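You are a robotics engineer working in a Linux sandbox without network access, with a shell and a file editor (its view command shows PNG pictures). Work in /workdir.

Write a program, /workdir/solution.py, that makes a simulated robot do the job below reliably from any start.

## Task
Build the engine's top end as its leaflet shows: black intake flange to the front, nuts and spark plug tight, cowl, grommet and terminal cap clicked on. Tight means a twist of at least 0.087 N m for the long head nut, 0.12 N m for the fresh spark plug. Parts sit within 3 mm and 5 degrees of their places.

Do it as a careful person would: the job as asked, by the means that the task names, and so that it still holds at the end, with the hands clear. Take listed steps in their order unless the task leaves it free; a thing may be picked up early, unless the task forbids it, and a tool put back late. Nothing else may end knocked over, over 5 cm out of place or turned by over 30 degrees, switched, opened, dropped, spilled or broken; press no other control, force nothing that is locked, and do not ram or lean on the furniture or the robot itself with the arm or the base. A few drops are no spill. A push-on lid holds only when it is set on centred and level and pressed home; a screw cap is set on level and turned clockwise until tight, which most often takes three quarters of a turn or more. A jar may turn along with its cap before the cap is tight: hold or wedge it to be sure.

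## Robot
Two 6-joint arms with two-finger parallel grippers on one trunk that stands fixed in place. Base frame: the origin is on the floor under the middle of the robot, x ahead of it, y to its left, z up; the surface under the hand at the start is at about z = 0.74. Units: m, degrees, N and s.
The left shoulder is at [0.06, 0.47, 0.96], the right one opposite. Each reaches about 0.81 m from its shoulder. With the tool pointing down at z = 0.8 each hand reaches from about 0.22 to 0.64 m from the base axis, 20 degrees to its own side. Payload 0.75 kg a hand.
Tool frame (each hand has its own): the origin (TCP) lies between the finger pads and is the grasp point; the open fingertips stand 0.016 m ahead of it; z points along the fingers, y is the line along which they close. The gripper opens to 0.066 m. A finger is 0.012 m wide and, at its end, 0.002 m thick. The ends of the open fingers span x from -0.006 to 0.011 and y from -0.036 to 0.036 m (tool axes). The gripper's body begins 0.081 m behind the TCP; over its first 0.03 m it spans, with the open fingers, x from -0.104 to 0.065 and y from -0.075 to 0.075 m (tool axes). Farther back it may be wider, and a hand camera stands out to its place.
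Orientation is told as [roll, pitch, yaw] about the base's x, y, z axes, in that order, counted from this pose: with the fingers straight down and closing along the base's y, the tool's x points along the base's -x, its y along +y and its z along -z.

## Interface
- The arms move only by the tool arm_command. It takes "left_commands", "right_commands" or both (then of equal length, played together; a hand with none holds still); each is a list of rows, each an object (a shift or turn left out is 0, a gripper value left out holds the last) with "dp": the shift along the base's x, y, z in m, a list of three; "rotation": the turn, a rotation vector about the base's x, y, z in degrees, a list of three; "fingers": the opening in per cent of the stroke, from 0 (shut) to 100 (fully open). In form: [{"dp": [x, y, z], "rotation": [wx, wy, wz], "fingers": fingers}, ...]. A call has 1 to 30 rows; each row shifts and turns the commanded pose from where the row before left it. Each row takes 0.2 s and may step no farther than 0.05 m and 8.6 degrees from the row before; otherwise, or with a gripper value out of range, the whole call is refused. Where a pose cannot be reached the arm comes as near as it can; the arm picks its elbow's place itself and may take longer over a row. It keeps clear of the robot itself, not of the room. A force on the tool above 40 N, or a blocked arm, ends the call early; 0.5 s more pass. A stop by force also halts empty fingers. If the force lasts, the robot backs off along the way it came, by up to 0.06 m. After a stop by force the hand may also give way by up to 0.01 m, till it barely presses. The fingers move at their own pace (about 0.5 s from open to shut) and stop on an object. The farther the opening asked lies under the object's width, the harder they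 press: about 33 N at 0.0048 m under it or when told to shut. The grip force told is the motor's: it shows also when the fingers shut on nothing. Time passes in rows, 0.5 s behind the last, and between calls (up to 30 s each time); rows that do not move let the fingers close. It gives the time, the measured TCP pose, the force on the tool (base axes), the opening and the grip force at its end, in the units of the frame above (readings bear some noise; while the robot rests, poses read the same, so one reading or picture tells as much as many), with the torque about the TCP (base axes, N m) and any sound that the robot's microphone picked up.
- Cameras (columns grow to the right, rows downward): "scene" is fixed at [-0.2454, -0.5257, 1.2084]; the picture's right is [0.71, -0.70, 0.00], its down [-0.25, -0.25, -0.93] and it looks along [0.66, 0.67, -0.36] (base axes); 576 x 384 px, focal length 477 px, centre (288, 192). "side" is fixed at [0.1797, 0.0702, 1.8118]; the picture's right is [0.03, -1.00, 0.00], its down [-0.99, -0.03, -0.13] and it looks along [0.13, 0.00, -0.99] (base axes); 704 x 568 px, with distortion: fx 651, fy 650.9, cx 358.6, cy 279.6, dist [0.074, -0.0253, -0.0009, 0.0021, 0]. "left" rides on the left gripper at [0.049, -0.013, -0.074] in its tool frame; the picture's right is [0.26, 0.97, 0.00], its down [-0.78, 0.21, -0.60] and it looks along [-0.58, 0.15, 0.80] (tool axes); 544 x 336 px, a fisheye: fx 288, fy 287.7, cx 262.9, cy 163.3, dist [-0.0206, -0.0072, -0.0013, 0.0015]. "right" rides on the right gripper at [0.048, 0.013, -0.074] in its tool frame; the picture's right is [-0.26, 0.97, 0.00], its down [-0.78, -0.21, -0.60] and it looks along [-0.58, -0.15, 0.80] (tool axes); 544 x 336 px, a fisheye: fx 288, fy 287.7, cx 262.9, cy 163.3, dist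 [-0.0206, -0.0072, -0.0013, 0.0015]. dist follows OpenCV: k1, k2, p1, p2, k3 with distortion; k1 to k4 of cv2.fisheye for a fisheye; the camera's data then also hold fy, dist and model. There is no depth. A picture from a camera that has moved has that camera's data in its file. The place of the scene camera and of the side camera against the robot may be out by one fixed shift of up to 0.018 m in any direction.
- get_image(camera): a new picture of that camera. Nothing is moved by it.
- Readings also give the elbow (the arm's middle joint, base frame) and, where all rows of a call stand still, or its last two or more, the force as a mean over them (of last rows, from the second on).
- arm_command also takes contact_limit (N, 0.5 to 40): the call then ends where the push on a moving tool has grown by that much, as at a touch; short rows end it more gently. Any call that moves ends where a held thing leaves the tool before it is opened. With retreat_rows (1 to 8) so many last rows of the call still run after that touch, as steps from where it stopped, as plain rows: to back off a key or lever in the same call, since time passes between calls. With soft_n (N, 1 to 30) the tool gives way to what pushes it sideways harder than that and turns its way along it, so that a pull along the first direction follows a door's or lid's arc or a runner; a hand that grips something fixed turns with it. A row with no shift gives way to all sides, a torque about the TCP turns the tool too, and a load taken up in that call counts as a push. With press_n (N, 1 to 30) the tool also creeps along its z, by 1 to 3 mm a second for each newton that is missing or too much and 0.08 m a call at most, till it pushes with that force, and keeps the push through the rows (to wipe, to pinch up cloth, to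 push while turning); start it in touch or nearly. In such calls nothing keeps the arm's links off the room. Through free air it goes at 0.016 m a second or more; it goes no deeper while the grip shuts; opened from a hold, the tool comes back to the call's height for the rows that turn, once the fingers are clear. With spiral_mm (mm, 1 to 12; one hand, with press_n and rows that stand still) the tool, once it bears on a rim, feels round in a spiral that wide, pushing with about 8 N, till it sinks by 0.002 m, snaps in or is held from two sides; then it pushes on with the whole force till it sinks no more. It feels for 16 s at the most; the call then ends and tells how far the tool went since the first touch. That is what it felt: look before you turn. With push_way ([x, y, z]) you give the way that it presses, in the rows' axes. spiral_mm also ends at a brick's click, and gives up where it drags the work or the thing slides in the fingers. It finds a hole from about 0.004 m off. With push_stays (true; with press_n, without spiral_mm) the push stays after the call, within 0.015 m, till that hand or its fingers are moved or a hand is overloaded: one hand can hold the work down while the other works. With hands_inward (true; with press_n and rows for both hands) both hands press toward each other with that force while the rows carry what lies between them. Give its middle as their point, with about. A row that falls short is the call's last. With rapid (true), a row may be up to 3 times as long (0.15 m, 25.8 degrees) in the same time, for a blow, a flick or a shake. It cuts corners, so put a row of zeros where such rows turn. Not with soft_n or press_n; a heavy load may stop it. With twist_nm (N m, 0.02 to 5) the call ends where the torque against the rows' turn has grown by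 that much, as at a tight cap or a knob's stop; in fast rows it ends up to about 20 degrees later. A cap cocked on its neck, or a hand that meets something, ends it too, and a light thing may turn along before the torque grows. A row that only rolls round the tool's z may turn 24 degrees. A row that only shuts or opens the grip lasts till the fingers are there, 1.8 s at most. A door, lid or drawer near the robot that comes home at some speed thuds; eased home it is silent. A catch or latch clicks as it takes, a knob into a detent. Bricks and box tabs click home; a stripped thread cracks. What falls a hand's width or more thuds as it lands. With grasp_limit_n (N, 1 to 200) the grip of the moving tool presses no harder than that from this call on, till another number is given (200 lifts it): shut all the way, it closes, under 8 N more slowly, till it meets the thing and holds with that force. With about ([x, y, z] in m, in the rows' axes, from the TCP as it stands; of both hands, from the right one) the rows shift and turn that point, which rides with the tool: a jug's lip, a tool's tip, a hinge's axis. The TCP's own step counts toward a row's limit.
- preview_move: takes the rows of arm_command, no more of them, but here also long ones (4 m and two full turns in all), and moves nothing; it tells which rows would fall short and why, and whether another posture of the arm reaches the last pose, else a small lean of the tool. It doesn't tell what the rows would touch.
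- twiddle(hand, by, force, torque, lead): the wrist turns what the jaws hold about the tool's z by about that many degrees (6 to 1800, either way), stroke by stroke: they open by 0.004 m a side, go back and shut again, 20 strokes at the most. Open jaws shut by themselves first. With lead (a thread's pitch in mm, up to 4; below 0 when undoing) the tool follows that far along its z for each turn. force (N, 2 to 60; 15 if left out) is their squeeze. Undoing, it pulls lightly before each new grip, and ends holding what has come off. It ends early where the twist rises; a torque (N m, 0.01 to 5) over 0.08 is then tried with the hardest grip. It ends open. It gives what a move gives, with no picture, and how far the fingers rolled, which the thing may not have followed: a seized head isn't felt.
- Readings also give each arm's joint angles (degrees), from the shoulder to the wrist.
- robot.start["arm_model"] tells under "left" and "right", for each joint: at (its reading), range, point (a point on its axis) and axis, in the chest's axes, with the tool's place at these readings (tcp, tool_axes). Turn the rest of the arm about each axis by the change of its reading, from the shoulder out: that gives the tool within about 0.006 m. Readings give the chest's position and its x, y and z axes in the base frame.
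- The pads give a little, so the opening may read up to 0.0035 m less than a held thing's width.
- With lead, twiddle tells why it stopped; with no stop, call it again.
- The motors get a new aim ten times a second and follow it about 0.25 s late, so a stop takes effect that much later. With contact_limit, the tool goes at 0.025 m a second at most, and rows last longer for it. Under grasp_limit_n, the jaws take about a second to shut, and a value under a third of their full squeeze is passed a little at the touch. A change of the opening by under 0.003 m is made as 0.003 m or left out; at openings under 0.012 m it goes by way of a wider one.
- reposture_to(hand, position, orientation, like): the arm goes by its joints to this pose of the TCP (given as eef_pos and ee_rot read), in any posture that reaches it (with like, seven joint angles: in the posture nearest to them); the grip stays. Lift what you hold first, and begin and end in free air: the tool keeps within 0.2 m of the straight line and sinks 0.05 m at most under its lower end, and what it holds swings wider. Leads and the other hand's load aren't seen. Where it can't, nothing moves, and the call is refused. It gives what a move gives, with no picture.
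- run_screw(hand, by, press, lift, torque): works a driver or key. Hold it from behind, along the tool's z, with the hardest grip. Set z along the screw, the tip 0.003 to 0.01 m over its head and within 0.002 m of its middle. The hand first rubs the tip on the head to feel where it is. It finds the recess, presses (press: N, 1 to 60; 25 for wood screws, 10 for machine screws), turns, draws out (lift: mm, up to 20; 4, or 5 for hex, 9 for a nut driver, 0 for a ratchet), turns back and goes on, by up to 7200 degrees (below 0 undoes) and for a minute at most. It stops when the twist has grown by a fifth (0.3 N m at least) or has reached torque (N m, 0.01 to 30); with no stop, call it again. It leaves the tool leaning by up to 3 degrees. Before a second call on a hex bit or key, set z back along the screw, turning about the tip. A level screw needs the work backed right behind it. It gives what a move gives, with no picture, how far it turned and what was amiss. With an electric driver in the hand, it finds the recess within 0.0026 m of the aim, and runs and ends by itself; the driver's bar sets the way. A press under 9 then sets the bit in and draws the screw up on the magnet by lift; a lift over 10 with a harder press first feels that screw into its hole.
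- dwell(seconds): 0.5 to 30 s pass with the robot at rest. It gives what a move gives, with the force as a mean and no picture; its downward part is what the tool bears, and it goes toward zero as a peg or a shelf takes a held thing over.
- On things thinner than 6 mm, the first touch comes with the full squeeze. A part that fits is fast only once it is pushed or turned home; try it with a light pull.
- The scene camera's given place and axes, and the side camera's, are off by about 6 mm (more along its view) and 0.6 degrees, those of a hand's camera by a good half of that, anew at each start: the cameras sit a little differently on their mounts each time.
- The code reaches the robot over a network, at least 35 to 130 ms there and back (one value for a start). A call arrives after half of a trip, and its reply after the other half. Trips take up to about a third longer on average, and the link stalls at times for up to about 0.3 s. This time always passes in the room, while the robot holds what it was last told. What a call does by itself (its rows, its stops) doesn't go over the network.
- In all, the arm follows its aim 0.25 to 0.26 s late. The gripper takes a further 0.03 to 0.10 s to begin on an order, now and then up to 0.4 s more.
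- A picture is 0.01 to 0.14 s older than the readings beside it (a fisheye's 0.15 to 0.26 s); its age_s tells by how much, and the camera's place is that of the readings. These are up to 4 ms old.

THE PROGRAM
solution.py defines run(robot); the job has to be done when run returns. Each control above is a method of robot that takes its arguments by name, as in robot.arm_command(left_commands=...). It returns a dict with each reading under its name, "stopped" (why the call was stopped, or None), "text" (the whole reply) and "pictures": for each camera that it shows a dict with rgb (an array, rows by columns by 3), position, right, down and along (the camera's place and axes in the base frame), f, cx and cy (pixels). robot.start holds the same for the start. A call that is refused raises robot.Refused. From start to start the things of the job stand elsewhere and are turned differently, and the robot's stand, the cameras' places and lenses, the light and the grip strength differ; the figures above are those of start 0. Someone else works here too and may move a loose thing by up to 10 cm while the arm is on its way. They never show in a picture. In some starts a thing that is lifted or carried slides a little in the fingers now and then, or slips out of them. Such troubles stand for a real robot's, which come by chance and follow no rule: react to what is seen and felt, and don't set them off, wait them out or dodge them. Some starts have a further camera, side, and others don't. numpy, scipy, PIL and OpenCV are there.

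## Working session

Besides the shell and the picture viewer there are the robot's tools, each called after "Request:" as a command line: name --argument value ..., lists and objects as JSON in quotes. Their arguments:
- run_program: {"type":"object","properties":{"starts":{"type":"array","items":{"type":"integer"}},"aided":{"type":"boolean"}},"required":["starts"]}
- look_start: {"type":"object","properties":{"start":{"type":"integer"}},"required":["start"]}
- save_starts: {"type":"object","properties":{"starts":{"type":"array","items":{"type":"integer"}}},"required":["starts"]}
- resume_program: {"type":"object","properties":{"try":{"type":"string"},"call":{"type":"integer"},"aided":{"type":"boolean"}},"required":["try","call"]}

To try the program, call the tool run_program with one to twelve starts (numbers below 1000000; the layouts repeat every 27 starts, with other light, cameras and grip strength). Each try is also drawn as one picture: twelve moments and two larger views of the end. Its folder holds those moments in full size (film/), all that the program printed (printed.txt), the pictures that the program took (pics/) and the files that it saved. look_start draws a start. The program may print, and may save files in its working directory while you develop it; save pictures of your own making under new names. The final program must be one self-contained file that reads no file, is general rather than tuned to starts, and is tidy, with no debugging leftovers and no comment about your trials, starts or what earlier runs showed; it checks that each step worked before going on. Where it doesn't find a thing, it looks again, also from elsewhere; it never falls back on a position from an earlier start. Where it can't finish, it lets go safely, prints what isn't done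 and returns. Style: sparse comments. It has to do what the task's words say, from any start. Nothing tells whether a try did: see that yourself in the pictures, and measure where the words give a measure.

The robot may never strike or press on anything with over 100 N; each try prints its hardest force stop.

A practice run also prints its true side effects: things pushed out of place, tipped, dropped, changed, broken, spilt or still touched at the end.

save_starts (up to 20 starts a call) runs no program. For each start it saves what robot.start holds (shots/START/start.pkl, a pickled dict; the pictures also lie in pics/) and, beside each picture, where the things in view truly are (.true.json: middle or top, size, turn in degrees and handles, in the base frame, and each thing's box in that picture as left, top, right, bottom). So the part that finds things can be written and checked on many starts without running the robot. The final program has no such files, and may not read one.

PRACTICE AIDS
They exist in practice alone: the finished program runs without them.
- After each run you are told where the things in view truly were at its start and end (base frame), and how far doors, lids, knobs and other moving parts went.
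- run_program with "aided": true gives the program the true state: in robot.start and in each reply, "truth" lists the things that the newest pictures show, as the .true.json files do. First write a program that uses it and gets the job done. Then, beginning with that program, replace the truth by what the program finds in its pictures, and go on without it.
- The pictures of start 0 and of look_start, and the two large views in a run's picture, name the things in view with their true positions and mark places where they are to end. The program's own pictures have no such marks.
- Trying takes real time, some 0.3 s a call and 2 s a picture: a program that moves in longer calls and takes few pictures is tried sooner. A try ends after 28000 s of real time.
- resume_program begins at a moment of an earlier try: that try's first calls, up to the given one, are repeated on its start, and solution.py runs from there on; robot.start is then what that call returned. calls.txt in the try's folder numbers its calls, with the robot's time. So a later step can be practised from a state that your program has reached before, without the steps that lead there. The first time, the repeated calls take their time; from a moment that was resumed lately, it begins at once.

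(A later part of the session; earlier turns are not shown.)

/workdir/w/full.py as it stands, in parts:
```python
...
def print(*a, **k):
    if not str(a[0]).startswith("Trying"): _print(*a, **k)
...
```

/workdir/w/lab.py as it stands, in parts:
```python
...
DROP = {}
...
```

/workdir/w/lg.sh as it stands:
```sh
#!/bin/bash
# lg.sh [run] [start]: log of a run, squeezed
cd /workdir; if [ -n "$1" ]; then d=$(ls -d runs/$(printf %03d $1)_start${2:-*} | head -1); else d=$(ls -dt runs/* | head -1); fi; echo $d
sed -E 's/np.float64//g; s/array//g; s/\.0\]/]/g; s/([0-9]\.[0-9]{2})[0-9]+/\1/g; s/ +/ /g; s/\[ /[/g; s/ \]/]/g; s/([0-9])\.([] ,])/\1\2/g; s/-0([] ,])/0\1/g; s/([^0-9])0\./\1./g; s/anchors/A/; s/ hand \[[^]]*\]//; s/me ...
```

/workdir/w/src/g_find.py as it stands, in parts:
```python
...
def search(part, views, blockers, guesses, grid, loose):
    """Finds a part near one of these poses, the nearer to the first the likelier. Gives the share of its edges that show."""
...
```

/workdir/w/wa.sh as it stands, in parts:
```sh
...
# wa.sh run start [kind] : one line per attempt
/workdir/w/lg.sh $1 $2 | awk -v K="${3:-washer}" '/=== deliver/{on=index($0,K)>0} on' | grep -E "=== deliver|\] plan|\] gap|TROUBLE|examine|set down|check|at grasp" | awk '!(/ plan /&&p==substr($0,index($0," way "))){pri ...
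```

Request:
run_program --starts '[540,541,552,544,546,553,557,561,542,549,560,564]' --aided true

```text
start 540: the program ran to its end; ended at 1543 s after 1333 calls; force stops 0; side effects: none; picture: runs/060_start540/film.png
truly, at the start (base frame, m): base gasket middle [0.305, 0.3, 0.756], turned -90.0 degrees; cylinder barrel middle [0.309, 0.404, 0.764], turned -166.0 degrees; copper head gasket middle [0.304, 0.21, 0.756], turned -88.0 degrees; cylinder head middle [0.531, 0.213, 0.754], turned 114.0 degrees; head washer middle [0.281, -0.141, 0.747], turned -85.0 degrees; head washer middle [0.285, -0.173, 0.756], turned -90.0 degrees; head washer middle [0.284, -0.205, 0.747], turned -88.0 degrees; head washer middle [0.285, -0.251, 0.751], turned -88.0 degrees; long head nut middle [0.427, -0.07, 0.748], turned -81.0 degrees; long head nut middle [0.264, -0.065, 0.748], turned -127.0 degrees; long head nut middle [0.351, -0.142, 0.748], turned -102.0 degrees; long head nut middle [0.319, -0.155, 0.748], turned -92.0 degrees; fresh spark plug middle [0.415, -0.12, 0.767], turned -90.0 degrees; red cowl middle [0.45, -0.223, 0.761], turned 48.0 degrees; cowl grommet middle [0.507, -0.106, 0.747], turned -97.0 degrees; terminal cap middle [0.56, -0.138, 0.756], turned -68.0 degrees
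truly, at the end (base frame, m): base gasket middle [0.305, 0.3, 0.756], turned -90.0 degrees; cylinder barrel middle [0.309, 0.404, 0.764], turned -166.0 degrees; copper head gasket middle [0.304, 0.21, 0.756], turned -88.0 degrees; cylinder head middle [0.531, 0.213, 0.754], turned 114.0 degrees; head washer middle [0.281, -0.141, 0.747], turned -85.0 degrees; head washer middle [0.285, -0.173, 0.756], turned -90.0 degrees; head washer middle [0.284, -0.205, 0.747], turned -88.0 degrees; head washer middle [0.285, -0.251, 0.751], turned -88.0 degrees; long head nut middle [0.427, -0.07, 0.748], turned -81.0 degrees; long head nut middle [0.264, -0.065, 0.748], turned -127.0 degrees; long head nut middle [0.351, -0.142, 0.748], turned -102.0 degrees; long head nut middle [0.319, -0.155, 0.748], turned -92.0 degrees; fresh spark plug middle [0.415, -0.12, 0.767], turned -90.0 degrees; red cowl middle [0.45, -0.223, 0.761], turned 48.0 degrees; cowl grommet middle [0.565, -0.075, 0.747], turned -87.0 degrees; terminal cap middle [0.515, -0.173, 0.756], turned -68.0 degrees
done 0 t=1543 real 1748 cpu 82

start 541: the program ran to its end; ended at 1646 s after 1445 calls; force stops 0; side effects: none; picture: runs/060_start541/film.png
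truly, at the start (base frame, m): base gasket middle [0.305, 0.3, 0.756], turned -90.0 degrees; cylinder barrel middle [0.407, 0.168, 0.764], turned 163.0 degrees; copper head gasket middle [0.305, 0.21, 0.756], turned -90.0 degrees; cylinder head middle [0.418, 0.285, 0.754], turned -75.0 degrees; head washer middle [0.285, -0.129, 0.756], turned -90.0 degrees; head washer middle [0.282, -0.188, 0.747], turned -92.0 degrees; head washer middle [0.285, -0.217, 0.756], turned -90.0 degrees; head washer middle [0.285, -0.261, 0.756], turned -90.0 degrees; long head nut middle [0.366, -0.06, 0.745], turned -141.0 degrees; long head nut middle [0.342, -0.101, 0.748], turned -62.0 degrees; long head nut middle [0.349, -0.183, 0.748], turned -114.0 degrees; long head nut middle [0.354, -0.273, 0.745], turned 169.0 degrees; fresh spark plug middle [0.415, -0.12, 0.767], turned -90.0 degrees; red cowl middle [0.433, -0.194, 0.761], turned -93.0 degrees; cowl grommet middle [0.5, -0.079, 0.747], turned -88.0 degrees; terminal cap middle [0.463, -0.262, 0.756], turned -69.0 degrees
truly, at the end (base frame, m): base gasket middle [0.305, 0.3, 0.756], turned -90.0 degrees; cylinder barrel middle [0.437, 0.03, 0.846], turned -91.0 degrees; copper head gasket middle [0.413, 0.054, 0.862], turned -68.0 degrees; cylinder head middle [0.418, 0.285, 0.754], turned -75.0 degrees; head washer middle [0.285, -0.129, 0.756], turned -90.0 degrees; head washer middle [0.282, -0.188, 0.747], turned -92.0 degrees; head washer middle [0.285, -0.217, 0.756], turned -90.0 degrees; head washer middle [0.285, -0.261, 0.756], turned -90.0 degrees; long head nut middle [0.366, -0.06, 0.745], turned -141.0 degrees; long head nut middle [0.342, -0.101, 0.748], turned -62.0 degrees; long head nut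 middle [0.349, -0.183, 0.748], turned -114.0 degrees; long head nut middle [0.354, -0.273, 0.745], turned 169.0 degrees; fresh spark plug middle [0.415, -0.12, 0.767], turned -90.0 degrees; red cowl middle [0.433, -0.194, 0.761], turned -93.0 degrees; cowl grommet middle [0.509, -0.095, 0.747], turned -90.0 degrees; terminal cap middle [0.463, -0.262, 0.756], turned -69.0 degrees
done 2 t=1646 real 1874 cpu 88

start 552: the program ran to its end; ended at 2078 s after 1792 calls; force stops 0; side effects: none; picture: runs/060_start552/film.png
truly, at the start (base frame, m): base gasket middle [0.355, 0.3, 0.756], turned -90.0 degrees; cylinder barrel middle [0.446, 0.32, 0.764], turned 69.0 degrees; copper head gasket middle [0.355, 0.21, 0.756], turned -90.0 degrees; cylinder head middle [0.477, 0.185, 0.754], turned -100.0 degrees; head washer middle [0.335, -0.129, 0.756], turned -90.0 degrees; head washer middle [0.333, -0.186, 0.747], turned -92.0 degrees; head washer middle [0.335, -0.217, 0.756], turned -90.0 degrees; head washer middle [0.335, -0.261, 0.756], turned -90.0 degrees; long head nut middle [0.415, -0.042, 0.745], turned -21.0 degrees; long head nut middle [0.359, -0.087, 0.748], turned -54.0 degrees; long head nut middle [0.298, -0.144, 0.748], turned -95.0 degrees; long head nut middle [0.401, -0.24, 0.745], turned 37.0 degrees; fresh spark plug middle [0.465, -0.12, 0.767], turned -90.0 degrees; red cowl middle [0.468, -0.237, 0.761], turned -80.0 degrees; cowl grommet middle [0.565, -0.083, 0.747], turned -71.0 degrees; terminal cap middle [0.629, -0.158, 0.756], turned -119.0 degrees
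truly, at the end (base frame, m): base gasket middle [0.355, 0.3, 0.756], turned -90.0 degrees; cylinder barrel middle [0.487, 0.03, 0.846], turned -90.0 degrees; copper head gasket middle [0.49, 0.03, 0.871], turned 90.0 degrees; cylinder head middle [0.477, 0.185, 0.754], turned -100.0 degrees; head washer middle [0.335, -0.129, 0.756], turned -90.0 degrees; head washer middle [0.333, -0.186, 0.747], turned -92.0 degrees; head washer middle [0.335, -0.217, 0.756], turned -90.0 degrees; head washer middle [0.335, -0.261, 0.756], turned -90.0 degrees; long head nut middle [0.415, -0.042, 0.745], turned -21.0 degrees; long head nut middle [0.359, -0.087, 0.748], turned -54.0 degrees; long head nut middle [0.298, -0.144, 0.748], turned -95.0 degrees; long head nut middle [0.401, -0.24, 0.745], turned 37.0 degrees; fresh spark plug middle [0.465, -0.12, 0.767], turned -90.0 degrees; red cowl middle [0.468, -0.237, 0.761], turned -80.0 degrees; cowl grommet middle [0.617, -0.083, 0.749], turned -77.0 degrees; terminal cap middle [0.629, -0.158, 0.756], turned -119.0 degrees
done 2 t=2078 real 2224 cpu 109

start 544: the program ran to its end; ended at 1799 s after 1523 calls; force stops 1, the hardest at 40 N; side effects: none; picture: runs/060_start544/film.png
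truly, at the start (base frame, m): base gasket middle [0.355, 0.25, 0.756], turned -90.0 degrees; cylinder barrel middle [0.488, 0.148, 0.764], turned 98.0 degrees; copper head gasket middle [0.355, 0.16, 0.756], turned -90.0 degrees; cylinder head middle [0.484, 0.265, 0.754], turned -14.0 degrees; head washer middle [0.335, -0.179, 0.756], turned -90.0 degrees; head washer middle [0.335, -0.223, 0.756], turned -90.0 degrees; head washer middle [0.335, -0.267, 0.756], turned -90.0 degrees; head washer middle [0.335, -0.311, 0.756], turned -90.0 degrees; long head nut middle [0.518, -0.12, 0.745], turned 139.0 degrees; long head nut middle [0.512, -0.195, 0.748], turned -96.0 degrees; long head nut middle [0.294, -0.261, 0.748], turned -53.0 degrees; long head nut middle [0.283, -0.204, 0.748], turned -72.0 degrees; fresh spark plug middle [0.465, -0.17, 0.767], turned -90.0 degrees; red cowl middle [0.49, -0.285, 0.761], turned -126.0 degrees; cowl grommet middle [0.609, -0.062, 0.747], turned -76.0 degrees; terminal cap middle [0.571, -0.293, 0.756], turned -119.0 degrees
truly, at the end (base frame, m): base gasket middle [0.355, 0.25, 0.756], turned -90.0 degrees; cylinder barrel middle [0.486, -0.02, 0.846], turned -90.0 degrees; copper head gasket middle [0.412, 0.021, 0.741], turned -73.0 degrees; cylinder head middle [0.484, 0.265, 0.754], turned -14.0 degrees; head washer middle [0.335, -0.179, 0.756], turned -90.0 degrees; head washer middle [0.335, -0.223, 0.756], turned -90.0 degrees; head washer middle [0.335, -0.267, 0.756], turned -90.0 degrees; head washer middle [0.335, -0.311, 0.756], turned -90.0 degrees; long head nut middle [0.518, -0.12, 0.745], turned 139.0 degrees; long head nut middle [0.512, -0.195, 0.748], turned -96.0 degrees; long head nut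 middle [0.294, -0.261, 0.748], turned -53.0 degrees; long head nut middle [0.283, -0.204, 0.748], turned -72.0 degrees; fresh spark plug middle [0.465, -0.17, 0.767], turned -90.0 degrees; red cowl middle [0.49, -0.285, 0.761], turned -126.0 degrees; cowl grommet middle [0.611, -0.062, 0.747], turned -79.0 degrees; terminal cap middle [0.571, -0.293, 0.756], turned -119.0 degrees
done 1 t=1799 real 2013 cpu 141

start 546: the program ran to its end; ended at 1331 s after 959 calls; force stops 0; side effects: none; picture: runs/060_start546/film.png
truly, at the start (base frame, m): base gasket middle [0.306, 0.257, 0.756], turned -88.0 degrees; cylinder barrel middle [0.534, 0.265, 0.764], turned -66.0 degrees; copper head gasket middle [0.305, 0.16, 0.756], turned -90.0 degrees; cylinder head middle [0.424, 0.289, 0.754], turned 166.0 degrees; head washer middle [0.285, -0.179, 0.756], turned -90.0 degrees; head washer middle [0.288, -0.21, 0.747], turned -88.0 degrees; head washer middle [0.286, -0.252, 0.747], turned -89.0 degrees; head washer middle [0.285, -0.296, 0.747], turned -77.0 degrees; long head nut middle [0.233, -0.061, 0.748], turned -127.0 degrees; long head nut middle [0.33, -0.17, 0.748], turned -79.0 degrees; long head nut middle [0.365, -0.179, 0.748], turned -85.0 degrees; long head nut middle [0.335, -0.29, 0.745], turned -144.0 degrees; fresh spark plug middle [0.415, -0.17, 0.767], turned -90.0 degrees; red cowl middle [0.416, -0.27, 0.761], turned -142.0 degrees; cowl grommet middle [0.527, -0.171, 0.747], turned -83.0 degrees; terminal cap middle [0.553, -0.264, 0.756], turned -97.0 degrees
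truly, at the end (base frame, m): base gasket middle [0.306, 0.257, 0.756], turned -88.0 degrees; cylinder barrel middle [0.437, -0.02, 0.846], turned -90.0 degrees; copper head gasket middle [0.305, 0.16, 0.756], turned -90.0 degrees; cylinder head middle [0.44, -0.021, 0.884], turned 90.0 degrees; head washer middle [0.46, 0.0, 0.885], turned 83.0 degrees; head washer middle [0.42, -0.04, 0.885], turned 101.0 degrees; head washer middle [0.42, 0.0, 0.885], turned -143.0 degrees; head washer middle [0.46, -0.04, 0.885], turned 143.0 degrees; long head nut middle [0.233, -0.061, 0.748], turned -127.0 degrees; long head nut middle [0.33, -0.17, 0.748], turned -79.0 degrees; long head nut middle [0.365, -0.179, 0.748], turned -85.0 degrees; long head nut middle [0.335, -0.29, 0.745], turned -144.0 degrees; fresh spark plug middle [0.415, -0.17, 0.767], turned -90.0 degrees; red cowl middle [0.416, -0.27, 0.761], turned -142.0 degrees; cowl grommet middle [0.527, -0.171, 0.747], turned -83.0 degrees; terminal cap middle [0.553, -0.264, 0.756], turned -97.0 degrees
done 6 t=1331 real 2005 cpu 306

start 553: the program ran to its end; ended at 1572 s after 1141 calls; force stops 0; side effects: none; picture: runs/060_start553/film.png
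truly, at the start (base frame, m): base gasket middle [0.355, 0.3, 0.756], turned -90.0 degrees; cylinder barrel middle [0.47, 0.19, 0.764], turned 45.0 degrees; copper head gasket middle [0.355, 0.215, 0.756], turned -91.0 degrees; cylinder head middle [0.437, 0.315, 0.754], turned 93.0 degrees; head washer middle [0.335, -0.129, 0.756], turned -90.0 degrees; head washer middle [0.335, -0.173, 0.756], turned -90.0 degrees; head washer middle [0.337, -0.229, 0.747], turned -103.0 degrees; head washer middle [0.335, -0.261, 0.756], turned -90.0 degrees; long head nut middle [0.482, -0.074, 0.748], turned -112.0 degrees; long head nut middle [0.4, -0.129, 0.745], turned -133.0 degrees; long head nut middle [0.283, -0.144, 0.748], turned -65.0 degrees; long head nut middle [0.491, -0.162, 0.748], turned -125.0 degrees; fresh spark plug middle [0.465, -0.12, 0.767], turned -90.0 degrees; red cowl middle [0.477, -0.236, 0.761], turned -93.0 degrees; cowl grommet middle [0.618, -0.142, 0.747], turned -105.0 degrees; terminal cap middle [0.59, -0.245, 0.749], turned -154.0 degrees
truly, at the end (base frame, m): base gasket middle [0.355, 0.3, 0.756], turned -90.0 degrees; cylinder barrel middle [0.487, 0.03, 0.846], turned -90.0 degrees; copper head gasket middle [0.355, 0.215, 0.756], turned -91.0 degrees; cylinder head middle [0.49, 0.03, 0.884], turned 90.0 degrees; head washer middle [0.47, 0.01, 0.885], turned 38.0 degrees; head washer middle [0.51, 0.05, 0.885], turned -67.0 degrees; head washer middle [0.51, 0.01, 0.885], turned 111.0 degrees; head washer middle [0.468, 0.026, 0.885], turned 128.0 degrees; long head nut middle [0.482, -0.074, 0.748], turned -112.0 degrees; long head nut middle [0.4, -0.129, 0.745], turned -133.0 degrees; long head nut middle [0.283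, -0.144, 0.748], turned -65.0 degrees; long head nut middle [0.491, -0.162, 0.748], turned -125.0 degrees; fresh spark plug middle [0.465, -0.12, 0.767], turned -90.0 degrees; red cowl middle [0.412, -0.269, 0.761], turned -88.0 degrees; cowl grommet middle [0.618, -0.142, 0.747], turned -105.0 degrees; terminal cap middle [0.59, -0.245, 0.749], turned -154.0 degrees
done 5 t=1572 real 2040 cpu 257

start 557: the program ran to its end; ended at 1838 s after 1360 calls; force stops 0; side effects: none; picture: runs/060_start557/film.png
truly, at the start (base frame, m): base gasket middle [0.455, 0.3, 0.756], turned -90.0 degrees; cylinder barrel middle [0.676, 0.21, 0.764], turned 133.0 degrees; copper head gasket middle [0.455, 0.21, 0.756], turned -90.0 degrees; cylinder head middle [0.563, 0.303, 0.754], turned -26.0 degrees; head washer middle [0.435, -0.129, 0.756], turned -90.0 degrees; head washer middle [0.434, -0.161, 0.747], turned -101.0 degrees; head washer middle [0.435, -0.217, 0.756], turned -90.0 degrees; head washer middle [0.435, -0.261, 0.756], turned -90.0 degrees; long head nut middle [0.585, -0.073, 0.745], turned 118.0 degrees; long head nut middle [0.397, -0.123, 0.748], turned -95.0 degrees; long head nut middle [0.476, -0.128, 0.748], turned -77.0 degrees; long head nut middle [0.514, -0.207, 0.748], turned -115.0 degrees; fresh spark plug middle [0.555, -0.149, 0.749], turned 162.0 degrees; red cowl middle [0.608, -0.246, 0.761], turned -75.0 degrees; cowl grommet middle [0.641, -0.148, 0.747], turned -88.0 degrees; terminal cap middle [0.681, -0.199, 0.749], turned 169.0 degrees
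truly, at the end (base frame, m): base gasket middle [0.455, 0.3, 0.756], turned -90.0 degrees; cylinder barrel middle [0.587, 0.03, 0.846], turned -90.0 degrees; copper head gasket middle [0.455, 0.21, 0.756], turned -90.0 degrees; cylinder head middle [0.59, 0.029, 0.884], turned -90.0 degrees; head washer middle [0.583, 0.031, 0.899], turned -51.0 degrees; head washer middle [0.61, 0.01, 0.885], turned -142.0 degrees; head washer middle [0.57, 0.01, 0.885], turned -158.0 degrees; head washer middle [0.576, -0.145, 0.741], turned -39.0 degrees; long head nut middle [0.585, -0.073, 0.745], turned 118.0 degrees; long head nut middle [0.397, -0.123, 0.748], turned -95.0 degrees; long head nut middle [0.476, -0.128, 0.748], turned -77.0 degrees; long head nut middle [0.514, -0.207, 0.748], turned -115.0 degrees; fresh spark plug middle [0.555, -0.149, 0.749], turned 162.0 degrees; red cowl middle [0.608, -0.246, 0.761], turned -75.0 degrees; cowl grommet middle [0.641, -0.148, 0.747], turned -88.0 degrees; terminal cap middle [0.681, -0.199, 0.749], turned 169.0 degrees
done 4 t=1838 real 2189 cpu 223

start 561: the program ran to its end; ended at 1437 s after 989 calls; force stops 0; side effects: none; picture: runs/060_start561/film.png
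truly, at the start (base frame, m): base gasket middle [0.302, 0.305, 0.756], turned -82.0 degrees; cylinder barrel middle [0.503, 0.145, 0.764], turned -128.0 degrees; copper head gasket middle [0.308, 0.208, 0.756], turned -89.0 degrees; cylinder head middle [0.477, 0.34, 0.754], turned 137.0 degrees; head washer middle [0.285, -0.129, 0.756], turned -90.0 degrees; head washer middle [0.285, -0.182, 0.751], turned -94.0 degrees; head washer middle [0.285, -0.217, 0.756], turned -90.0 degrees; head washer middle [0.285, -0.261, 0.756], turned -90.0 degrees; long head nut middle [0.479, -0.101, 0.748], turned -83.0 degrees; long head nut middle [0.347, -0.149, 0.748], turned -104.0 degrees; long head nut middle [0.243, -0.171, 0.745], turned -80.0 degrees; long head nut middle [0.232, -0.135, 0.748], turned -63.0 degrees; fresh spark plug middle [0.415, -0.12, 0.767], turned -90.0 degrees; red cowl middle [0.44, -0.25, 0.761], turned -92.0 degrees; cowl grommet middle [0.565, -0.116, 0.747], turned -82.0 degrees; terminal cap middle [0.504, -0.214, 0.756], turned -97.0 degrees
truly, at the end (base frame, m): base gasket middle [0.302, 0.305, 0.756], turned -82.0 degrees; cylinder barrel middle [0.437, 0.03, 0.846], turned -90.0 degrees; copper head gasket middle [0.308, 0.208, 0.756], turned -89.0 degrees; cylinder head middle [0.44, 0.03, 0.884], turned 91.0 degrees; head washer middle [0.42, 0.05, 0.885], turned -157.0 degrees; head washer middle [0.46, 0.05, 0.885], turned 41.0 degrees; head washer middle [0.42, 0.01, 0.885], turned 112.0 degrees; head washer middle [0.46, 0.01, 0.885], turned -113.0 degrees; long head nut middle [0.479, -0.101, 0.748], turned -83.0 degrees; long head nut middle [0.348, -0.15, 0.748], turned -103.0 degrees; long head nut middle [0.243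, -0.171, 0.745], turned -80.0 degrees; long head nut middle [0.232, -0.135, 0.748], turned -63.0 degrees; fresh spark plug middle [0.415, -0.12, 0.767], turned -90.0 degrees; red cowl middle [0.44, -0.25, 0.761], turned -92.0 degrees; cowl grommet middle [0.565, -0.116, 0.747], turned -82.0 degrees; terminal cap middle [0.504, -0.214, 0.756], turned -97.0 degrees
done 6 t=1437 real 2094 cpu 313

start 542: the program ran to its end; ended at 1069 s after 775 calls; force stops 0; side effects: none; picture: runs/060_start542/film.png
truly, at the start (base frame, m): base gasket middle [0.41, 0.241, 0.755], turned -93.0 degrees; cylinder barrel middle [0.63, 0.108, 0.764], turned -116.0 degrees; copper head gasket middle [0.403, 0.161, 0.756], turned -89.0 degrees; cylinder head middle [0.549, 0.26, 0.754], turned -14.0 degrees; head washer middle [0.385, -0.179, 0.756], turned -90.0 degrees; head washer middle [0.385, -0.223, 0.756], turned -90.0 degrees; head washer middle [0.388, -0.255, 0.747], turned -95.0 degrees; head washer middle [0.385, -0.311, 0.756], turned -90.0 degrees; long head nut middle [0.476, -0.105, 0.745], turned -70.0 degrees; long head nut middle [0.558, -0.128, 0.745], turned 104.0 degrees; long head nut middle [0.441, -0.159, 0.748], turned -113.0 degrees; long head nut middle [0.531, -0.322, 0.745], turned -89.0 degrees; fresh spark plug middle [0.515, -0.17, 0.767], turned -90.0 degrees; red cowl middle [0.506, -0.248, 0.761], turned -81.0 degrees; cowl grommet middle [0.596, -0.185, 0.747], turned 154.0 degrees; terminal cap middle [0.66, -0.203, 0.749], turned 107.0 degrees
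truly, at the end (base frame, m): 
done 4 t=1069 real 1580 cpu 204

start 549: the program ran to its end; ended at 1785 s after 1377 calls; force stops 0; side effects: none; picture: runs/060_start549/film.png
truly, at the start (base frame, m): base gasket middle [0.355, 0.2, 0.756], turned -90.0 degrees; cylinder barrel middle [0.446, 0.143, 0.764], turned -70.0 degrees; copper head gasket middle [0.356, 0.113, 0.756], turned -86.0 degrees; cylinder head middle [0.331, 0.292, 0.754], turned 174.0 degrees; head washer middle [0.335, -0.229, 0.756], turned -90.0 degrees; head washer middle [0.335, -0.273, 0.756], turned -90.0 degrees; head washer middle [0.332, -0.328, 0.75], turned -95.0 degrees; head washer middle [0.335, -0.361, 0.756], turned -90.0 degrees; long head nut middle [0.476, -0.169, 0.748], turned -101.0 degrees; long head nut middle [0.28, -0.235, 0.748], turned -67.0 degrees; long head nut middle [0.286, -0.276, 0.745], turned -169.0 degrees; long head nut middle [0.446, -0.276, 0.745], turned -167.0 degrees; fresh spark plug middle [0.465, -0.22, 0.767], turned -90.0 degrees; red cowl middle [0.485, -0.354, 0.761], turned -86.0 degrees; cowl grommet middle [0.579, -0.167, 0.747], turned -58.0 degrees; terminal cap middle [0.704, -0.268, 0.749], turned 40.0 degrees
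truly, at the end (base frame, m): base gasket middle [0.355, 0.2, 0.756], turned -90.0 degrees; cylinder barrel middle [0.487, -0.07, 0.846], turned -90.0 degrees; copper head gasket middle [0.356, 0.113, 0.756], turned -86.0 degrees; cylinder head middle [0.49, -0.07, 0.884], turned 91.0 degrees; head washer middle [0.335, -0.229, 0.756], turned -90.0 degrees; head washer middle [0.335, -0.273, 0.756], turned -90.0 degrees; head washer middle [0.332, -0.328, 0.75], turned -95.0 degrees; head washer middle [0.335, -0.361, 0.756], turned -90.0 degrees; long head nut middle [0.489, -0.133, 0.754], turned -120.0 degrees; long head nut middle [0.47, -0.09, 0.902], turned -118.0 degrees; long head nut middle [0.51, -0.09, 0.902], turned 90.0 degrees; long head nut middle [0.47, -0.05, 0.902], turned 61.0 degrees; fresh spark plug middle [0.465, -0.22, 0.767], turned -90.0 degrees; red cowl middle [0.485, -0.354, 0.761], turned -86.0 degrees; cowl grommet middle [0.579, -0.167, 0.747], turned -58.0 degrees; terminal cap middle [0.704, -0.268, 0.749], turned 40.0 degrees
done 5 t=1785 real 2065 cpu 189

start 560: the program ran to its end; ended at 1608 s after 1280 calls; force stops 0; side effects: none; picture: runs/060_start560/film.png
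truly, at the start (base frame, m): base gasket middle [0.405, 0.3, 0.756], turned -90.0 degrees; cylinder barrel middle [0.63, 0.172, 0.764], turned -150.0 degrees; copper head gasket middle [0.405, 0.21, 0.756], turned -90.0 degrees; cylinder head middle [0.524, 0.195, 0.754], turned -81.0 degrees; head washer middle [0.385, -0.129, 0.756], turned -90.0 degrees; head washer middle [0.385, -0.173, 0.756], turned -90.0 degrees; head washer middle [0.386, -0.204, 0.747], turned -80.0 degrees; head washer middle [0.385, -0.261, 0.756], turned -90.0 degrees; long head nut middle [0.496, -0.064, 0.745], turned -139.0 degrees; long head nut middle [0.425, -0.186, 0.745], turned 119.0 degrees; long head nut middle [0.436, -0.151, 0.748], turned -64.0 degrees; long head nut middle [0.351, -0.162, 0.748], turned -89.0 degrees; fresh spark plug middle [0.515, -0.12, 0.767], turned -90.0 degrees; red cowl middle [0.509, -0.191, 0.761], turned -108.0 degrees; cowl grommet middle [0.671, -0.139, 0.747], turned -96.0 degrees; terminal cap middle [0.583, -0.148, 0.756], turned -60.0 degrees
truly, at the end (base frame, m): base gasket middle [0.405, 0.3, 0.756], turned -90.0 degrees; cylinder barrel middle [0.537, 0.031, 0.846], turned -90.0 degrees; copper head gasket middle [0.405, 0.21, 0.756], turned -90.0 degrees; cylinder head middle [0.54, 0.029, 0.884], turned -90.0 degrees; head washer middle [0.385, -0.129, 0.756], turned -90.0 degrees; head washer middle [0.385, -0.173, 0.756], turned -90.0 degrees; head washer middle [0.386, -0.204, 0.747], turned -80.0 degrees; head washer middle [0.385, -0.261, 0.756], turned -90.0 degrees; long head nut middle [0.56, 0.01, 0.902], turned -135.0 degrees; long head nut middle [0.52, 0.05, 0.902], turned 150.0 degrees; long head nut middle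 [0.726, -0.127, 0.745], turned -3.0 degrees; long head nut middle [0.52, 0.01, 0.902], turned 135.0 degrees; fresh spark plug middle [0.515, -0.12, 0.767], turned -90.0 degrees; red cowl middle [0.509, -0.191, 0.761], turned -108.0 degrees; cowl grommet middle [0.671, -0.139, 0.747], turned -96.0 degrees; terminal cap middle [0.583, -0.148, 0.756], turned -60.0 degrees
done 5 t=1608 real 2005 cpu 179

start 564: the program ran to its end; ended at 1578 s after 1241 calls; force stops 0; side effects: none; picture: runs/060_start564/film.png
truly, at the start (base frame, m): base gasket middle [0.357, 0.403, 0.756], turned -87.0 degrees; cylinder barrel middle [0.549, 0.266, 0.764], turned 98.0 degrees; copper head gasket middle [0.355, 0.31, 0.756], turned -90.0 degrees; cylinder head middle [0.515, 0.39, 0.754], turned 28.0 degrees; head washer middle [0.329, -0.029, 0.756], turned -88.0 degrees; head washer middle [0.34, -0.082, 0.751], turned -93.0 degrees; head washer middle [0.338, -0.13, 0.747], turned -91.0 degrees; head washer middle [0.335, -0.161, 0.756], turned -90.0 degrees; long head nut middle [0.409, -0.008, 0.745], turned -77.0 degrees; long head nut middle [0.506, 0.022, 0.748], turned -103.0 degrees; long head nut middle [0.291, -0.101, 0.748], turned -124.0 degrees; long head nut middle [0.379, -0.153, 0.748], turned -120.0 degrees; fresh spark plug middle [0.465, -0.02, 0.767], turned -90.0 degrees; red cowl middle [0.456, -0.148, 0.761], turned -84.0 degrees; cowl grommet middle [0.604, -0.006, 0.747], turned -92.0 degrees; terminal cap middle [0.533, -0.021, 0.749], turned 173.0 degrees
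truly, at the end (base frame, m): base gasket middle [0.357, 0.403, 0.756], turned -87.0 degrees; cylinder barrel middle [0.487, 0.13, 0.846], turned -90.0 degrees; copper head gasket middle [0.355, 0.31, 0.756], turned -90.0 degrees; cylinder head middle [0.49, 0.13, 0.884], turned 89.0 degrees; head washer middle [0.329, -0.029, 0.756], turned -88.0 degrees; head washer middle [0.34, -0.082, 0.751], turned -93.0 degrees; head washer middle [0.338, -0.13, 0.747], turned -91.0 degrees; head washer middle [0.335, -0.161, 0.756], turned -90.0 degrees; long head nut middle [0.497, 0.113, 0.889], turned -48.0 degrees; long head nut middle [0.47, 0.11, 0.902], turned 135.0 degrees; long head nut middle [0.51, 0.15, 0.902], turned 93.0 degrees; long head nut middle [0.47, 0.15, 0.902], turned 50.0 degrees; fresh spark plug middle [0.465, -0.02, 0.767], turned -90.0 degrees; red cowl middle [0.458, -0.15, 0.761], turned -85.0 degrees; cowl grommet middle [0.604, -0.006, 0.747], turned -92.0 degrees; terminal cap middle [0.533, -0.021, 0.749], turned 173.0 degrees
done 5 t=1578 real 2026 cpu 181
```

```bash
cd /workdir; wc -l /tmp/u5.txt; awk '$5!=19 || /\|/' /tmp/u5.txt; cat runs/060*/log.txt | grep GRIP | python -c "
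import sys,re,collections
D=collections.defaultdict(list)
for l in sys.stdin:
    m=re.search(r'GRIP (\S+) (\S+) (\d+) (\[\[.*?\]\]) .*array\(\[(.*?)\]',l)
    if m: g=eval(m[4]); D[m[1],m[2]].append('%.0f/%.1f>%.0f%s%s'%(g[0][0],g[0][1],g[-1][0],'!'*([0,0] in g),'' if float(m[5].split(',')[2])>20 else 'DOWN'))
for k,v in D.items(): print(k,' '.join(v))
"
```

```text
45 /tmp/u5.txt
56 277 L7 17 18 41s 0.05 nut  | head washer [-157. -256.   12.] [  1. -35.   4.] | long head nut [-196. -140.    8.] [104.  -4.  -3.] | fresh spark plug [ -25. -150.   27.] [-171.    9.   -5.]
56 279 L9 17 19 39s 0.00 nut  | long head nut [-210. -165.    8.] [  6. -41.  -3.]
56 294 L24 17 18 44s 0.18 spark plug  | head washer [-150. -212.   11.] [ -3. -48.  -4.]
57 301 L4 17 18 50s 0.06 nut  | long head nut [-207. -184.    8.] [ 11. -57.   0.]
58 324 L0 7 4 57s 0.02 nut  | base gasket [-135.  270.   16.] [-0. -5. -1.] | copper head gasket [-136.  180.   16.] none | cylinder head [ 91. 183.  14.] none | head washer [-159. -171.    7.] none | head washer [-155. -203.   16.] none | head washer [-156. -235.    7.] none | head washer [-155. -281.   11.] none | long head nut [ -13. -100.    8.] [-103.  305.   -0.] | long head nut [-176.  -95.    8.] [ 60. 300.  -0.] | long head nut [ -89. -172.    8.] [-27. 377.  -0.] | long head nut [-121. -185.    8.] [  5. 390.  -0.] | fresh spark plug [ -25. -150.   27.] none | red cowl [  10. -253.   21.] none | cowl grommet [  67. -136.    7.] none | terminal cap [ 120. -168.   16.] none | washer rack | plug block | gasket rails
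58 325 L1 9 7 45s 0.00 plug block  | base gasket [-135.  270.   16.] none | head washer [-155. -159.   16.] none | head washer [-158. -218.    7.] none | head washer [-155. -247.   16.] none | head washer [-155. -291.   16.] none | long head nut [-74. -90.   5.] [-72. 117.   0.] | long head nut [ -99. -131.    8.] [-47. 158.  -3.] | long head nut [ -91. -213.    8.] [-55. 240.  -3.] | long head nut [ -86. -303.    5.] [-60. 330.   0.] | fresh spark plug [ -25. -150.   27.] none | red cowl [  -7. -224.   21.] none | cowl grommet [  60. -110.    7.] none | terminal cap [  23. -292.   16.] none | washer rack | plug block | gasket rails
58 334 L10 9 3 46s 0.24 head  | base gasket [-135.  270.   16.] none | copper head gasket [-135.  180.   16.] none | head washer [-154. -159.   16.] none | head washer [-161. -191.    7.] none | head washer [-155. -247.   16.] none | head washer [-155. -291.   16.] none | long head nut [-108. -197.    5.] [ 23. 149.  -0.] | long head nut [-202. -239.    8.] [117. 191.  -3.] | long head nut [ -59. -305.    8.] [-26. 257.  -3.] | fresh spark plug [ -25. -150.   27.] none | red cowl [ -27. -237.   21.] none | cowl grommet [  37. -133.    7.] none | terminal cap [  68. -214.   16.] none | washer rack | plug block | gasket rails
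58 346 L22 17 18 44s 0.23 washer rack  | long head nut [-212. -164.    8.] [ 99. -24.  -3.]
59 510 L24 17 19 38s 0.14 spark plug  | fresh spark plug [ -25. -150.   27.] [ 1.  0. -3.]
('37.8', '10') 37/3.0>37 38/1.8>38 38/1.2>38 38/2.9>37 38/2.3>38 38/1.9>38 38/2.1>38 38/3.3>38 38/1.7>38 38/1.8>38 38/2.4>38 37/1.8>37 37/2.4>37 38/2.0>38 37/3.2>37 37/2.7>37 37/2.3>37
('0', '4') 34/4.1>34 37/3.1>37 34/9.5>33 36/2.6>36 34/4.8>34 37/2.7>37 36/3.3>36 37/9.7>34 36/4.3>36 35/3.7>35 37/3.0>37 37/1.8>37 37/2.6>37 36/2.3>36 37/3.2>37
('35.8', '5') 36/3.2>36!DOWN 36/3.5>36 36/3.6>36 36/3.1>36 36/2.7>36 36/2.8>36 37/3.4>37 36/3.0>36 36/3.2>36 37/3.2>38 36/2.2>36 35/0.3>36 36/3.5>36 35/2.5>36 36/3.1>36
('35.8', '10') 36/3.2>36 35/3.5>35 35/3.6>35 36/3.0>36 36/0.1>35 36/3.6>36 35/4.1>35 36/3.0>36 37/4.0>37 36/3.1>37 36/3.3>36 36/3.2>36 36/3.4>36 36/3.6>36 36/3.7>36
('0', '6') 34/3.0>34 34/3.8>34 33/4.8>33 33/5.1>33 34/6.4>32 36/5.2>36 36/4.6>36 35/4.7>35 35/8.5>34 36/4.8>36 34/5.3>34 35/4.4>35 34/5.8>34 36/3.2>33 34/6.9>34
('34.8', '4') 35/4.4>35!DOWN 35/6.2>36!DOWN 36/5.7>37!DOWN 36/2.5>36 37/2.6>37 36/2.8>37 36/2.8>36 37/2.8>37 36/3.0>36 36/2.4>36 36/2.3>36 36/3.2>36 37/3.1>37 36/2.3>36 36/2.6>36 37/3.6>37
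('36.3', '200') 35/3.4>35 35/2.5>35 36/2.9>36 34/4.3>37DOWN 34/4.6>37DOWN 36/4.4>36 37/2.6>37 37/2.9>37 37/3.6>37 37/2.9>37 35/3.4>35 37/2.8>37 36/4.0>36 35/3.8>35 37/2.2>37 36/3.5>36
('0', '3') 35/4.2>35 38/1.8>38 38/2.0>38 35/3.5>35 35/3.1>35 34/4.7>35 38/2.4>38 37/1.8>35 35/4.5>35 38/2.7>38 35/4.4>35 35/4.3>35 38/1.4>38 37/2.4>37 33/6.2>34
```

```bash
cd /workdir; cat > w/dr.sh <<'E'
#!/bin/bash
# dr.sh run start kind : drop stories
/workdir/w/lg.sh $1 $2 | awk -v K="$3" '/=== deliver/{on=index($0,K)>0} /examine grommet/{on=0} on' | grep -E "=== deliver|\] plan|\] gap|TROUBLE|STOPPED|DROP|examine|set down|check|search|found $3|force on" | awk '!(/ plan /&&p==substr($0,index($0," way "))){print} / plan /{p=substr($0,index($0," way "))} /===/{p=""}' | sed -E 's/^\[([0-9]+)\|([0-9]+)\] === deliver ([0-9]+) .*/\n#\3@\1|\2/; s/^\[[0-9|]+\] //; s/examine [a-z ]+(right|left) \[\(\(([.0-9]+)\), \(\[[^]]*\]\), ([0-9]+)\)\] (TRUE\[[^]]*\])?.*/ex \2 l\3 \4/; s/examine [a-z ]+\[\].*/ex-/; s/plan [a-z ]+(right|left) cost/\1/; s/ direct [0-9inf]+//; s/ w [0-9.]+ end [0-9]+//; s/ for [0-9.]+ force//; s/ miss .*//; s/TROUBLE the part was.*//; s/TROUBLE the [a-z]+ (gasket )?/!/; s/set down.*/SET/; s/check [a-z ]+ ([.0-9]+) .*/SEAT \1/; s/ from the fingers//; s/ the washer//; s/ lean 0//; s/found [a-z ]+\[\]//; s/found [a-z ]+/f/; s/search ([0-9]+) \(([0-9]+), (.).*/s\1\3/; s/DROP [a-z ]+/DROP/; s/is no longer.*/gone/; s/ pick [0-9]+//; s/ tilt [0-9]+//' | tr -d '(),' | awk '{ if ($1 ~ /^#/) printf "\n%s ", $0; else if (NF) printf "%s; ", $0 }' | cut -c1-${4:-240}; echo
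E
chmod +x w/dr.sh; for s in 541 552 544; do echo "### $s"; w/dr.sh 60 $s copper; done
```

```text
### 541

#2@269|64 left 4 way 32 ; ex .96 l0 TRUE[-135 180 16]; gap 53.5 7.5; DROP[-22 32 207]; SEAT .63; 

### 552

#2@297|70 left 8 way 13 ; ex .96 l0 TRUE[-135 180 16]; gap 53.5 6.9; DROP[-48 85 166]; 
#2@331|73 f[.99 [-43 88 3] 7]; left 97 way 57 stage [-135 181 15]; ex .99 l8 TRUE[-43 88 4]; left 113 way 65 stage [-135 181 15]; gap 52.8 31.2; DROP[-115 156 81]; 
#2@392|80 f[.78 [-99 154 3] 13]; left 107 way 49 stage [-135 181 15]; ex .93 l17 TRUE[-99 155 11]; left 75 way 42 stage [-135 181 15]; gap 53.7 4.1; DROP[-107 160 48]; 
#2@452|87 f[.88 [-109 160 14] 17]; left 33 way 34 ; ex .94 l17 TRUE[-108 160 11]; left 76 way 49 stage [-135 181 15]; gap 53.7 3.5; SET; 
#2@521|95 left 9 way 34 ; ex .96 l0 TRUE[-134 179 16]; gap 53.5 7.5; SEAT .72; 

### 544

#2@311|69 left 18 way 16 ; ex .96 l0 TRUE[-135 180 16]; gap 53.5 8.2; DROP[-93 152 79]; 
#2@341|72 f[.89 [-88 159 3] 13]; left 86 way 42 stage [-135 180 15]; ex .92 l15 TRUE[-88 160 9]; left 75 way 16 ; gap 53.5 8.3; DROP[-41 83 159]; 
#2@394|79 f[.99 [-88 74 0] 1]; left 100 way 56 stage [-135 180 15]; ex 1.0 l0 ; left 99 way 42 stage [-135 180 15]; gap 52.9 28.6; STOP reposture_to stopped left hand: the force on the tool passed its limit at 40 N the readings are from aft
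#2@447|86 f[1.0 [-88 74 0] 0]; left 100 way 56 stage [-135 180 15]; ex 1.0 l0 TRUE[-88 74 1]; gap 53.8 3.2; !slipped ; 
#2@504|93 f[.98 [-88 75 0] 0]; left 122 way 45 stage [-135 180 15]; ex 1.0 l0 ; gap 53.5 3.2; !slipped ; 
#2@561|100 f[.97 [-88 75 0] 1]; left 122 way 52 stage [-135 180 15]; ex 1.0 l0 ; gap 52.8 28.2; !does not show in the fingers ; SET; 
#2@621|108 left 18 way 37 ; ex-; !gone; 
#2@630|110 f[1.0 [-88 74 0] 0]; left 123 way 66 stage [-135 180 15]; ex .99 l0 TRUE[-87 74 1]; gap 52.8 27.8; !does not show in the fingers ; SET; 
#2@698|118 left 18 way 37 ; ex-; !gone; 
#2@707|120 f[1.0 [-89 74 0] 0]; left 106 way 50 stage [-135 180 15]; ex 1.0 l0 TRUE[-89 74 1]; gap 43.9 .0; !missed the copper gasket ; 
#2@749|127 left 122 way 42 stage [-135 180 15]; ex 1.0 l0 TRUE[-80 57 1]; left 148 way 54 stage [-135 180 15]; gap 52.8 28.4; !does not show in the fingers ; SET; 
#2@787|131 left 18 way 37 ; ex-; !gone; 
#2@796|133 f[1.0 [-79 54 0] 0]; left 189 way 54 stage [-135 180 15]; ex .99 l0 TRUE[-79 54 1]; gap 43.5 .0; !missed the copper gasket ; 
#2@838|140 left 198 way 62 stage [-135 180 15]; ex .99 l0 TRUE[-78 50 1]; left 194 way 55 stage [-135 180 15]; gap 52.8 28.0; !does not show in the fingers ; SET; 
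#2@886|144 left 18 way 37 ; ex-; !gone; 
#2@895|146 f[.99 [-78 46 0] 0]; left 200 way 54 stage [-135 180 15]; ex .99 l0 TRUE[-78 46 1]; gap 52.8 28.0; !does not show in the fingers ; SET; 
#2@954|154 left 18 way 37 ; ex-; !gone; 
#2@963|156 f[.99 [-78 47 0] 0]; left 224 way 54 stage [-135 180 15]; ex .99 l0 TRUE[-78 47 1]; gap 53.2 .1; !missed the copper gasket ; 
#2@1008|163 left 232 way 68 stage [-135 180 15]; ex 1.0 l0 TRUE[-78 42 1]; left 211 way 55 stage [-135 180 15]; gap 52.8 28.0; !does not show in the fingers ; STOPPED the copper gasket could not be fitted; SET; 
```

```bash
cd /workdir; for s in 546 553 557 561; do echo -n "### $s"; w/dr.sh 60 $s washer 215; done
```

```text
### 546
#4@389|90 right 12 way 13 ; ex .91 l3 TRUE[-155 -159 16]; gap 13.4 9.9; DROP[-153 -156 137]; 
#4@420|93 f[.95 [-149 -123 1] 3]; right 62 way 63 stage [-155 -159 15]; ex .88 l1 TRUE[-149 -123 1]; gap 12.6 6.0; SET; 
#4@475|100 right 12 way 8 ; ex .92 l1 TRUE[-150 -158 16]; right 9 way 13 ; gap 12.6 10.5; SEAT .62; 
#5@543|113 right 112 way 63 stage [-155 -203 15]; ex .97 l1 TRUE[-152 -190 7]; gap 13.4 9.9; DROP[-155 -201 35]; 
#5@571|116 f[.92 [-153 -201 16] 5]; right 111 way 70 stage [-155 -203 15]; ex .89 l2 TRUE[-153 -200 16]; right 83 way 15 ; gap 13.6 9.3; SEAT .57; 
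#6@642|131 right 113 way 8 ; ex .95 l1 TRUE[-154 -232 7]; right 66 way 63 stage [-155 -159 15]; gap 13.4 9.4; DROP[-153 -189 64]; 
#6@674|134 f[.91 [-150 -189 7] 6]; right 66 way 63 stage [-155 -159 15]; ex .96 l2 TRUE[-149 -188 7]; gap 12.8 5.1; SET; 
#6@727|141 right 9 way 12 ; ex .92 l1 TRUE[-152 -158 16]; gap 12.6 9.9; SEAT .72; 
#7@780|152 right 67 way 63 stage [-155 -159 15]; ex .95 l1 TRUE[-155 -276 7]; gap 12.8 5.6; DROP[-152 -237 37]; 
#7@811|155 f[.6 [-152 -240 12] 48]; right 115 way 66 stage [-155 -159 15]; ex .59 l45 TRUE[-151 -238 11]; right 95 way 63 stage [-155 -159 15]; gap 13.6 .2; !missed ; 
#7@853|162 right 112 way 67 stage [-155 -159 15]; ex .96 l2 TRUE[-151 -236 7]; right 78 way 64 stage [-155 -159 15]; gap 12.6 7.1; SET; 
#7@889|165 right 8 way 12 ; ex .92 l1 TRUE[-153 -158 16]; gap 12.6 10.2; SEAT .65; 

### 553
#4@334|77 right 17 way 16 ; ex .89 l2 TRUE[-155 -203 16]; gap 13.2 11.8; DROP[-37 -83 142]; 
#4@368|80 f[.89 [-34 -74 1] 2]; right 122 way 37 ; ex .86 l1 TRUE[-34 -74 1]; gap 22.8 2.4; !missed ; 
#4@422|87 right 174 way 75 stage [-155 -203 15]; ex .86 l1 TRUE[-34 -74 1]; right 180 way 76 stage [-155 -203 15]; gap 12.5 9.2; SET; 
#4@458|90 right 20 way 16 ; ex .88 l2 TRUE[-155 -202 16]; gap 12.5 10.0; SEAT .74; 
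#5@511|101 right 10 way 13 ; ex .89 l2 TRUE[-155 -159 16]; gap 13.4 9.6; DROP[-91 -94 105]; 
#5@547|104 f[.95 [-97 -99 1] 4]; right 64 way 70 stage [-155 -203 15]; ex .84 l1 TRUE[-97 -99 1]; right 70 way 63 stage [-155 -203 15]; gap 12.5 9.8; SET; 
#5@604|111 right 11 way 13 ; ex .9 l2 TRUE[-153 -201 16]; gap 12.5 10.0; SEAT .71; 
#6@655|122 right 27 way 15 ; ex .9 l1 TRUE[-155 -291 16]; gap 13.4 9.1; DROP[-22 -2 212]; SEAT .19; !is not on its seat ; 
#6@701|127 s4F; s3F; s3F; s18F; s6T; s3F; s3F; s3F; s3F; s18F; STOPPED cannot be found; 
#7@1000|192 right 80 way 63 stage [-155 -159 15]; ex 1.0 l1 TRUE[-153 -259 7]; gap 12.5 10.1; DROP[-151 -189 41]; 
#7@1030|195 f[.98 [-153 -187 7] 2]; right 73 way 63 stage [-155 -159 15]; ex 1.0 l1 TRUE[-152 -187 7]; gap 13.2 13.6; SET; 
#7@1082|202 right 23 way 15 ; ex .91 l1 TRUE[-154 -158 16]; gap 13.2 8.5; SEAT .77; 

### 557
#4@366|79 right 37 way 19 ; ex .91 l3 TRUE[-155 -159 16]; gap 13.2 12.2; DROP[-4 1 208]; SEAT .24; !is not on its seat ; 
#4@414|84 s4F; s3F; s3F; s18F; s6T; s3F; s3F; s3F; s3F; s3F; s18F; STOPPED cannot be found; 
#5@718|151 right 19 way 16 ; ex .92 l3 TRUE[-155 -247 16]; gap 13.2 12.7; DROP[-82 -138 208]; 
#5@748|154 f[1.0 [-49 -134 1] 2]; right 102 way 63 stage [-156 -159 15]; ex .85 l1 TRUE[-49 -134 1]; right 133 way 73 stage [-156 -159 15]; gap 12.6 9.1; SET; 
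#5@808|160 right 18 way 16 ; ex .9 l1 TRUE[-153 -159 16]; gap 12.6 10.8; SEAT .64; 
#6@862|171 right 41 way 18 ; ex .91 l4 TRUE[-155 -291 16]; !seems to have moved ; 
#6@877|174 right 46 way 18 ; ex .92 l4 TRUE[-155 -291 16]; gap 13.2 11.5; DROP[-33 -144 139]; 
#6@907|177 s4F; s3F; s3F; s18F; s6T; s3F; s3F; s3F; s3F; s3F; s3F; s3F; s18F; STOPPED cannot be found; 
#7@1223|249 right 97 way 63 stage [-156 -159 15]; ex .95 l2 TRUE[-156 -191 7]; gap 12.6 9.2; DROP[-156 -184 31]; 
#7@1251|252 f[.96 [-154 -183 7] 3]; right 96 way 70 stage [-156 -159 15]; ex .93 l3 TRUE[-154 -183 7]; right 91 way 63 stage [-156 -159 15]; gap 12.6 9.1; SET; 
#7@1302|259 right 44 way 40 ; ex .91 l2 TRUE[-153 -159 16]; gap 12.6 9.8; SEAT .84; 

### 561
#4@379|88 right 17 way 15 ; ex .9 l3 TRUE[-155 -291 16]; gap 13.4 9.7; DROP[-53 -187 124]; 
#4@411|91 s4F; f[.56 [-156 -212 10] 44]; right 52 way 37 ; ex .61 l47 TRUE[-155 -212 11]; gap 13.4 10.1; SEAT .56; 
#5@506|110 right 8 way 12 ; ex .91 l5 TRUE[-155 -247 16]; gap 13.4 9.7; DROP[-101 -176 81]; 
#5@537|113 f[.9 [-61 -184 1] 0 .77 [-116 -157 1] 4]; right 58 way 63 stage [-156 -247 15]; ex .89 l3 TRUE[-116 -156 1]; gap 12.6 6.8; SET; 
#5@592|120 right 10 way 12 ; ex .92 l2 TRUE[-154 -246 16]; gap 12.6 11.0; SEAT .69; 
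#6@644|131 right 22 way 14 ; ex .89 l7 TRUE[-155 -159 16]; right 22 way 15 ; gap 13.4 9.7; DROP[-36 -14 248]; SEAT .24; !is not on its seat ; 
#6@691|136 f[.96 [-73 -25 1] 4]; right 133 way 37 ; ex .79 l1 TRUE[-73 -25 1]; ex-; !gone; 
#6@729|143 f[.94 [-73 -25 1] 4]; right 129 way 37 ; ex .72 l1 TRUE[-73 -25 1]; ex .63 l1 TRUE[-73 -25 1]; right 146 way 75 stage [-156 -203 15]; gap 12.6 5.9; SET; 
#6@798|152 right 22 way 16 ; ex .94 l5 TRUE[-155 -202 16]; gap 12.6 10.6; SEAT .57; 
#7@851|163 right 70 way 63 stage [-156 -159 15]; ex .82 l1 TRUE[-60 -183 1]; gap 12.6 5.3; DROP[-117 -165 33]; 
#7@880|166 f[.81 [-114 -165 1] 2]; right 71 way 70 stage [-156 -159 15]; ex .87 l1 TRUE[-114 -165 1]; gap 12.6 6.7; SET; 
#7@934|173 right 19 way 14 ; ex .91 l1 TRUE[-156 -159 16]; gap 12.6 11.0; SEAT .58; 
```

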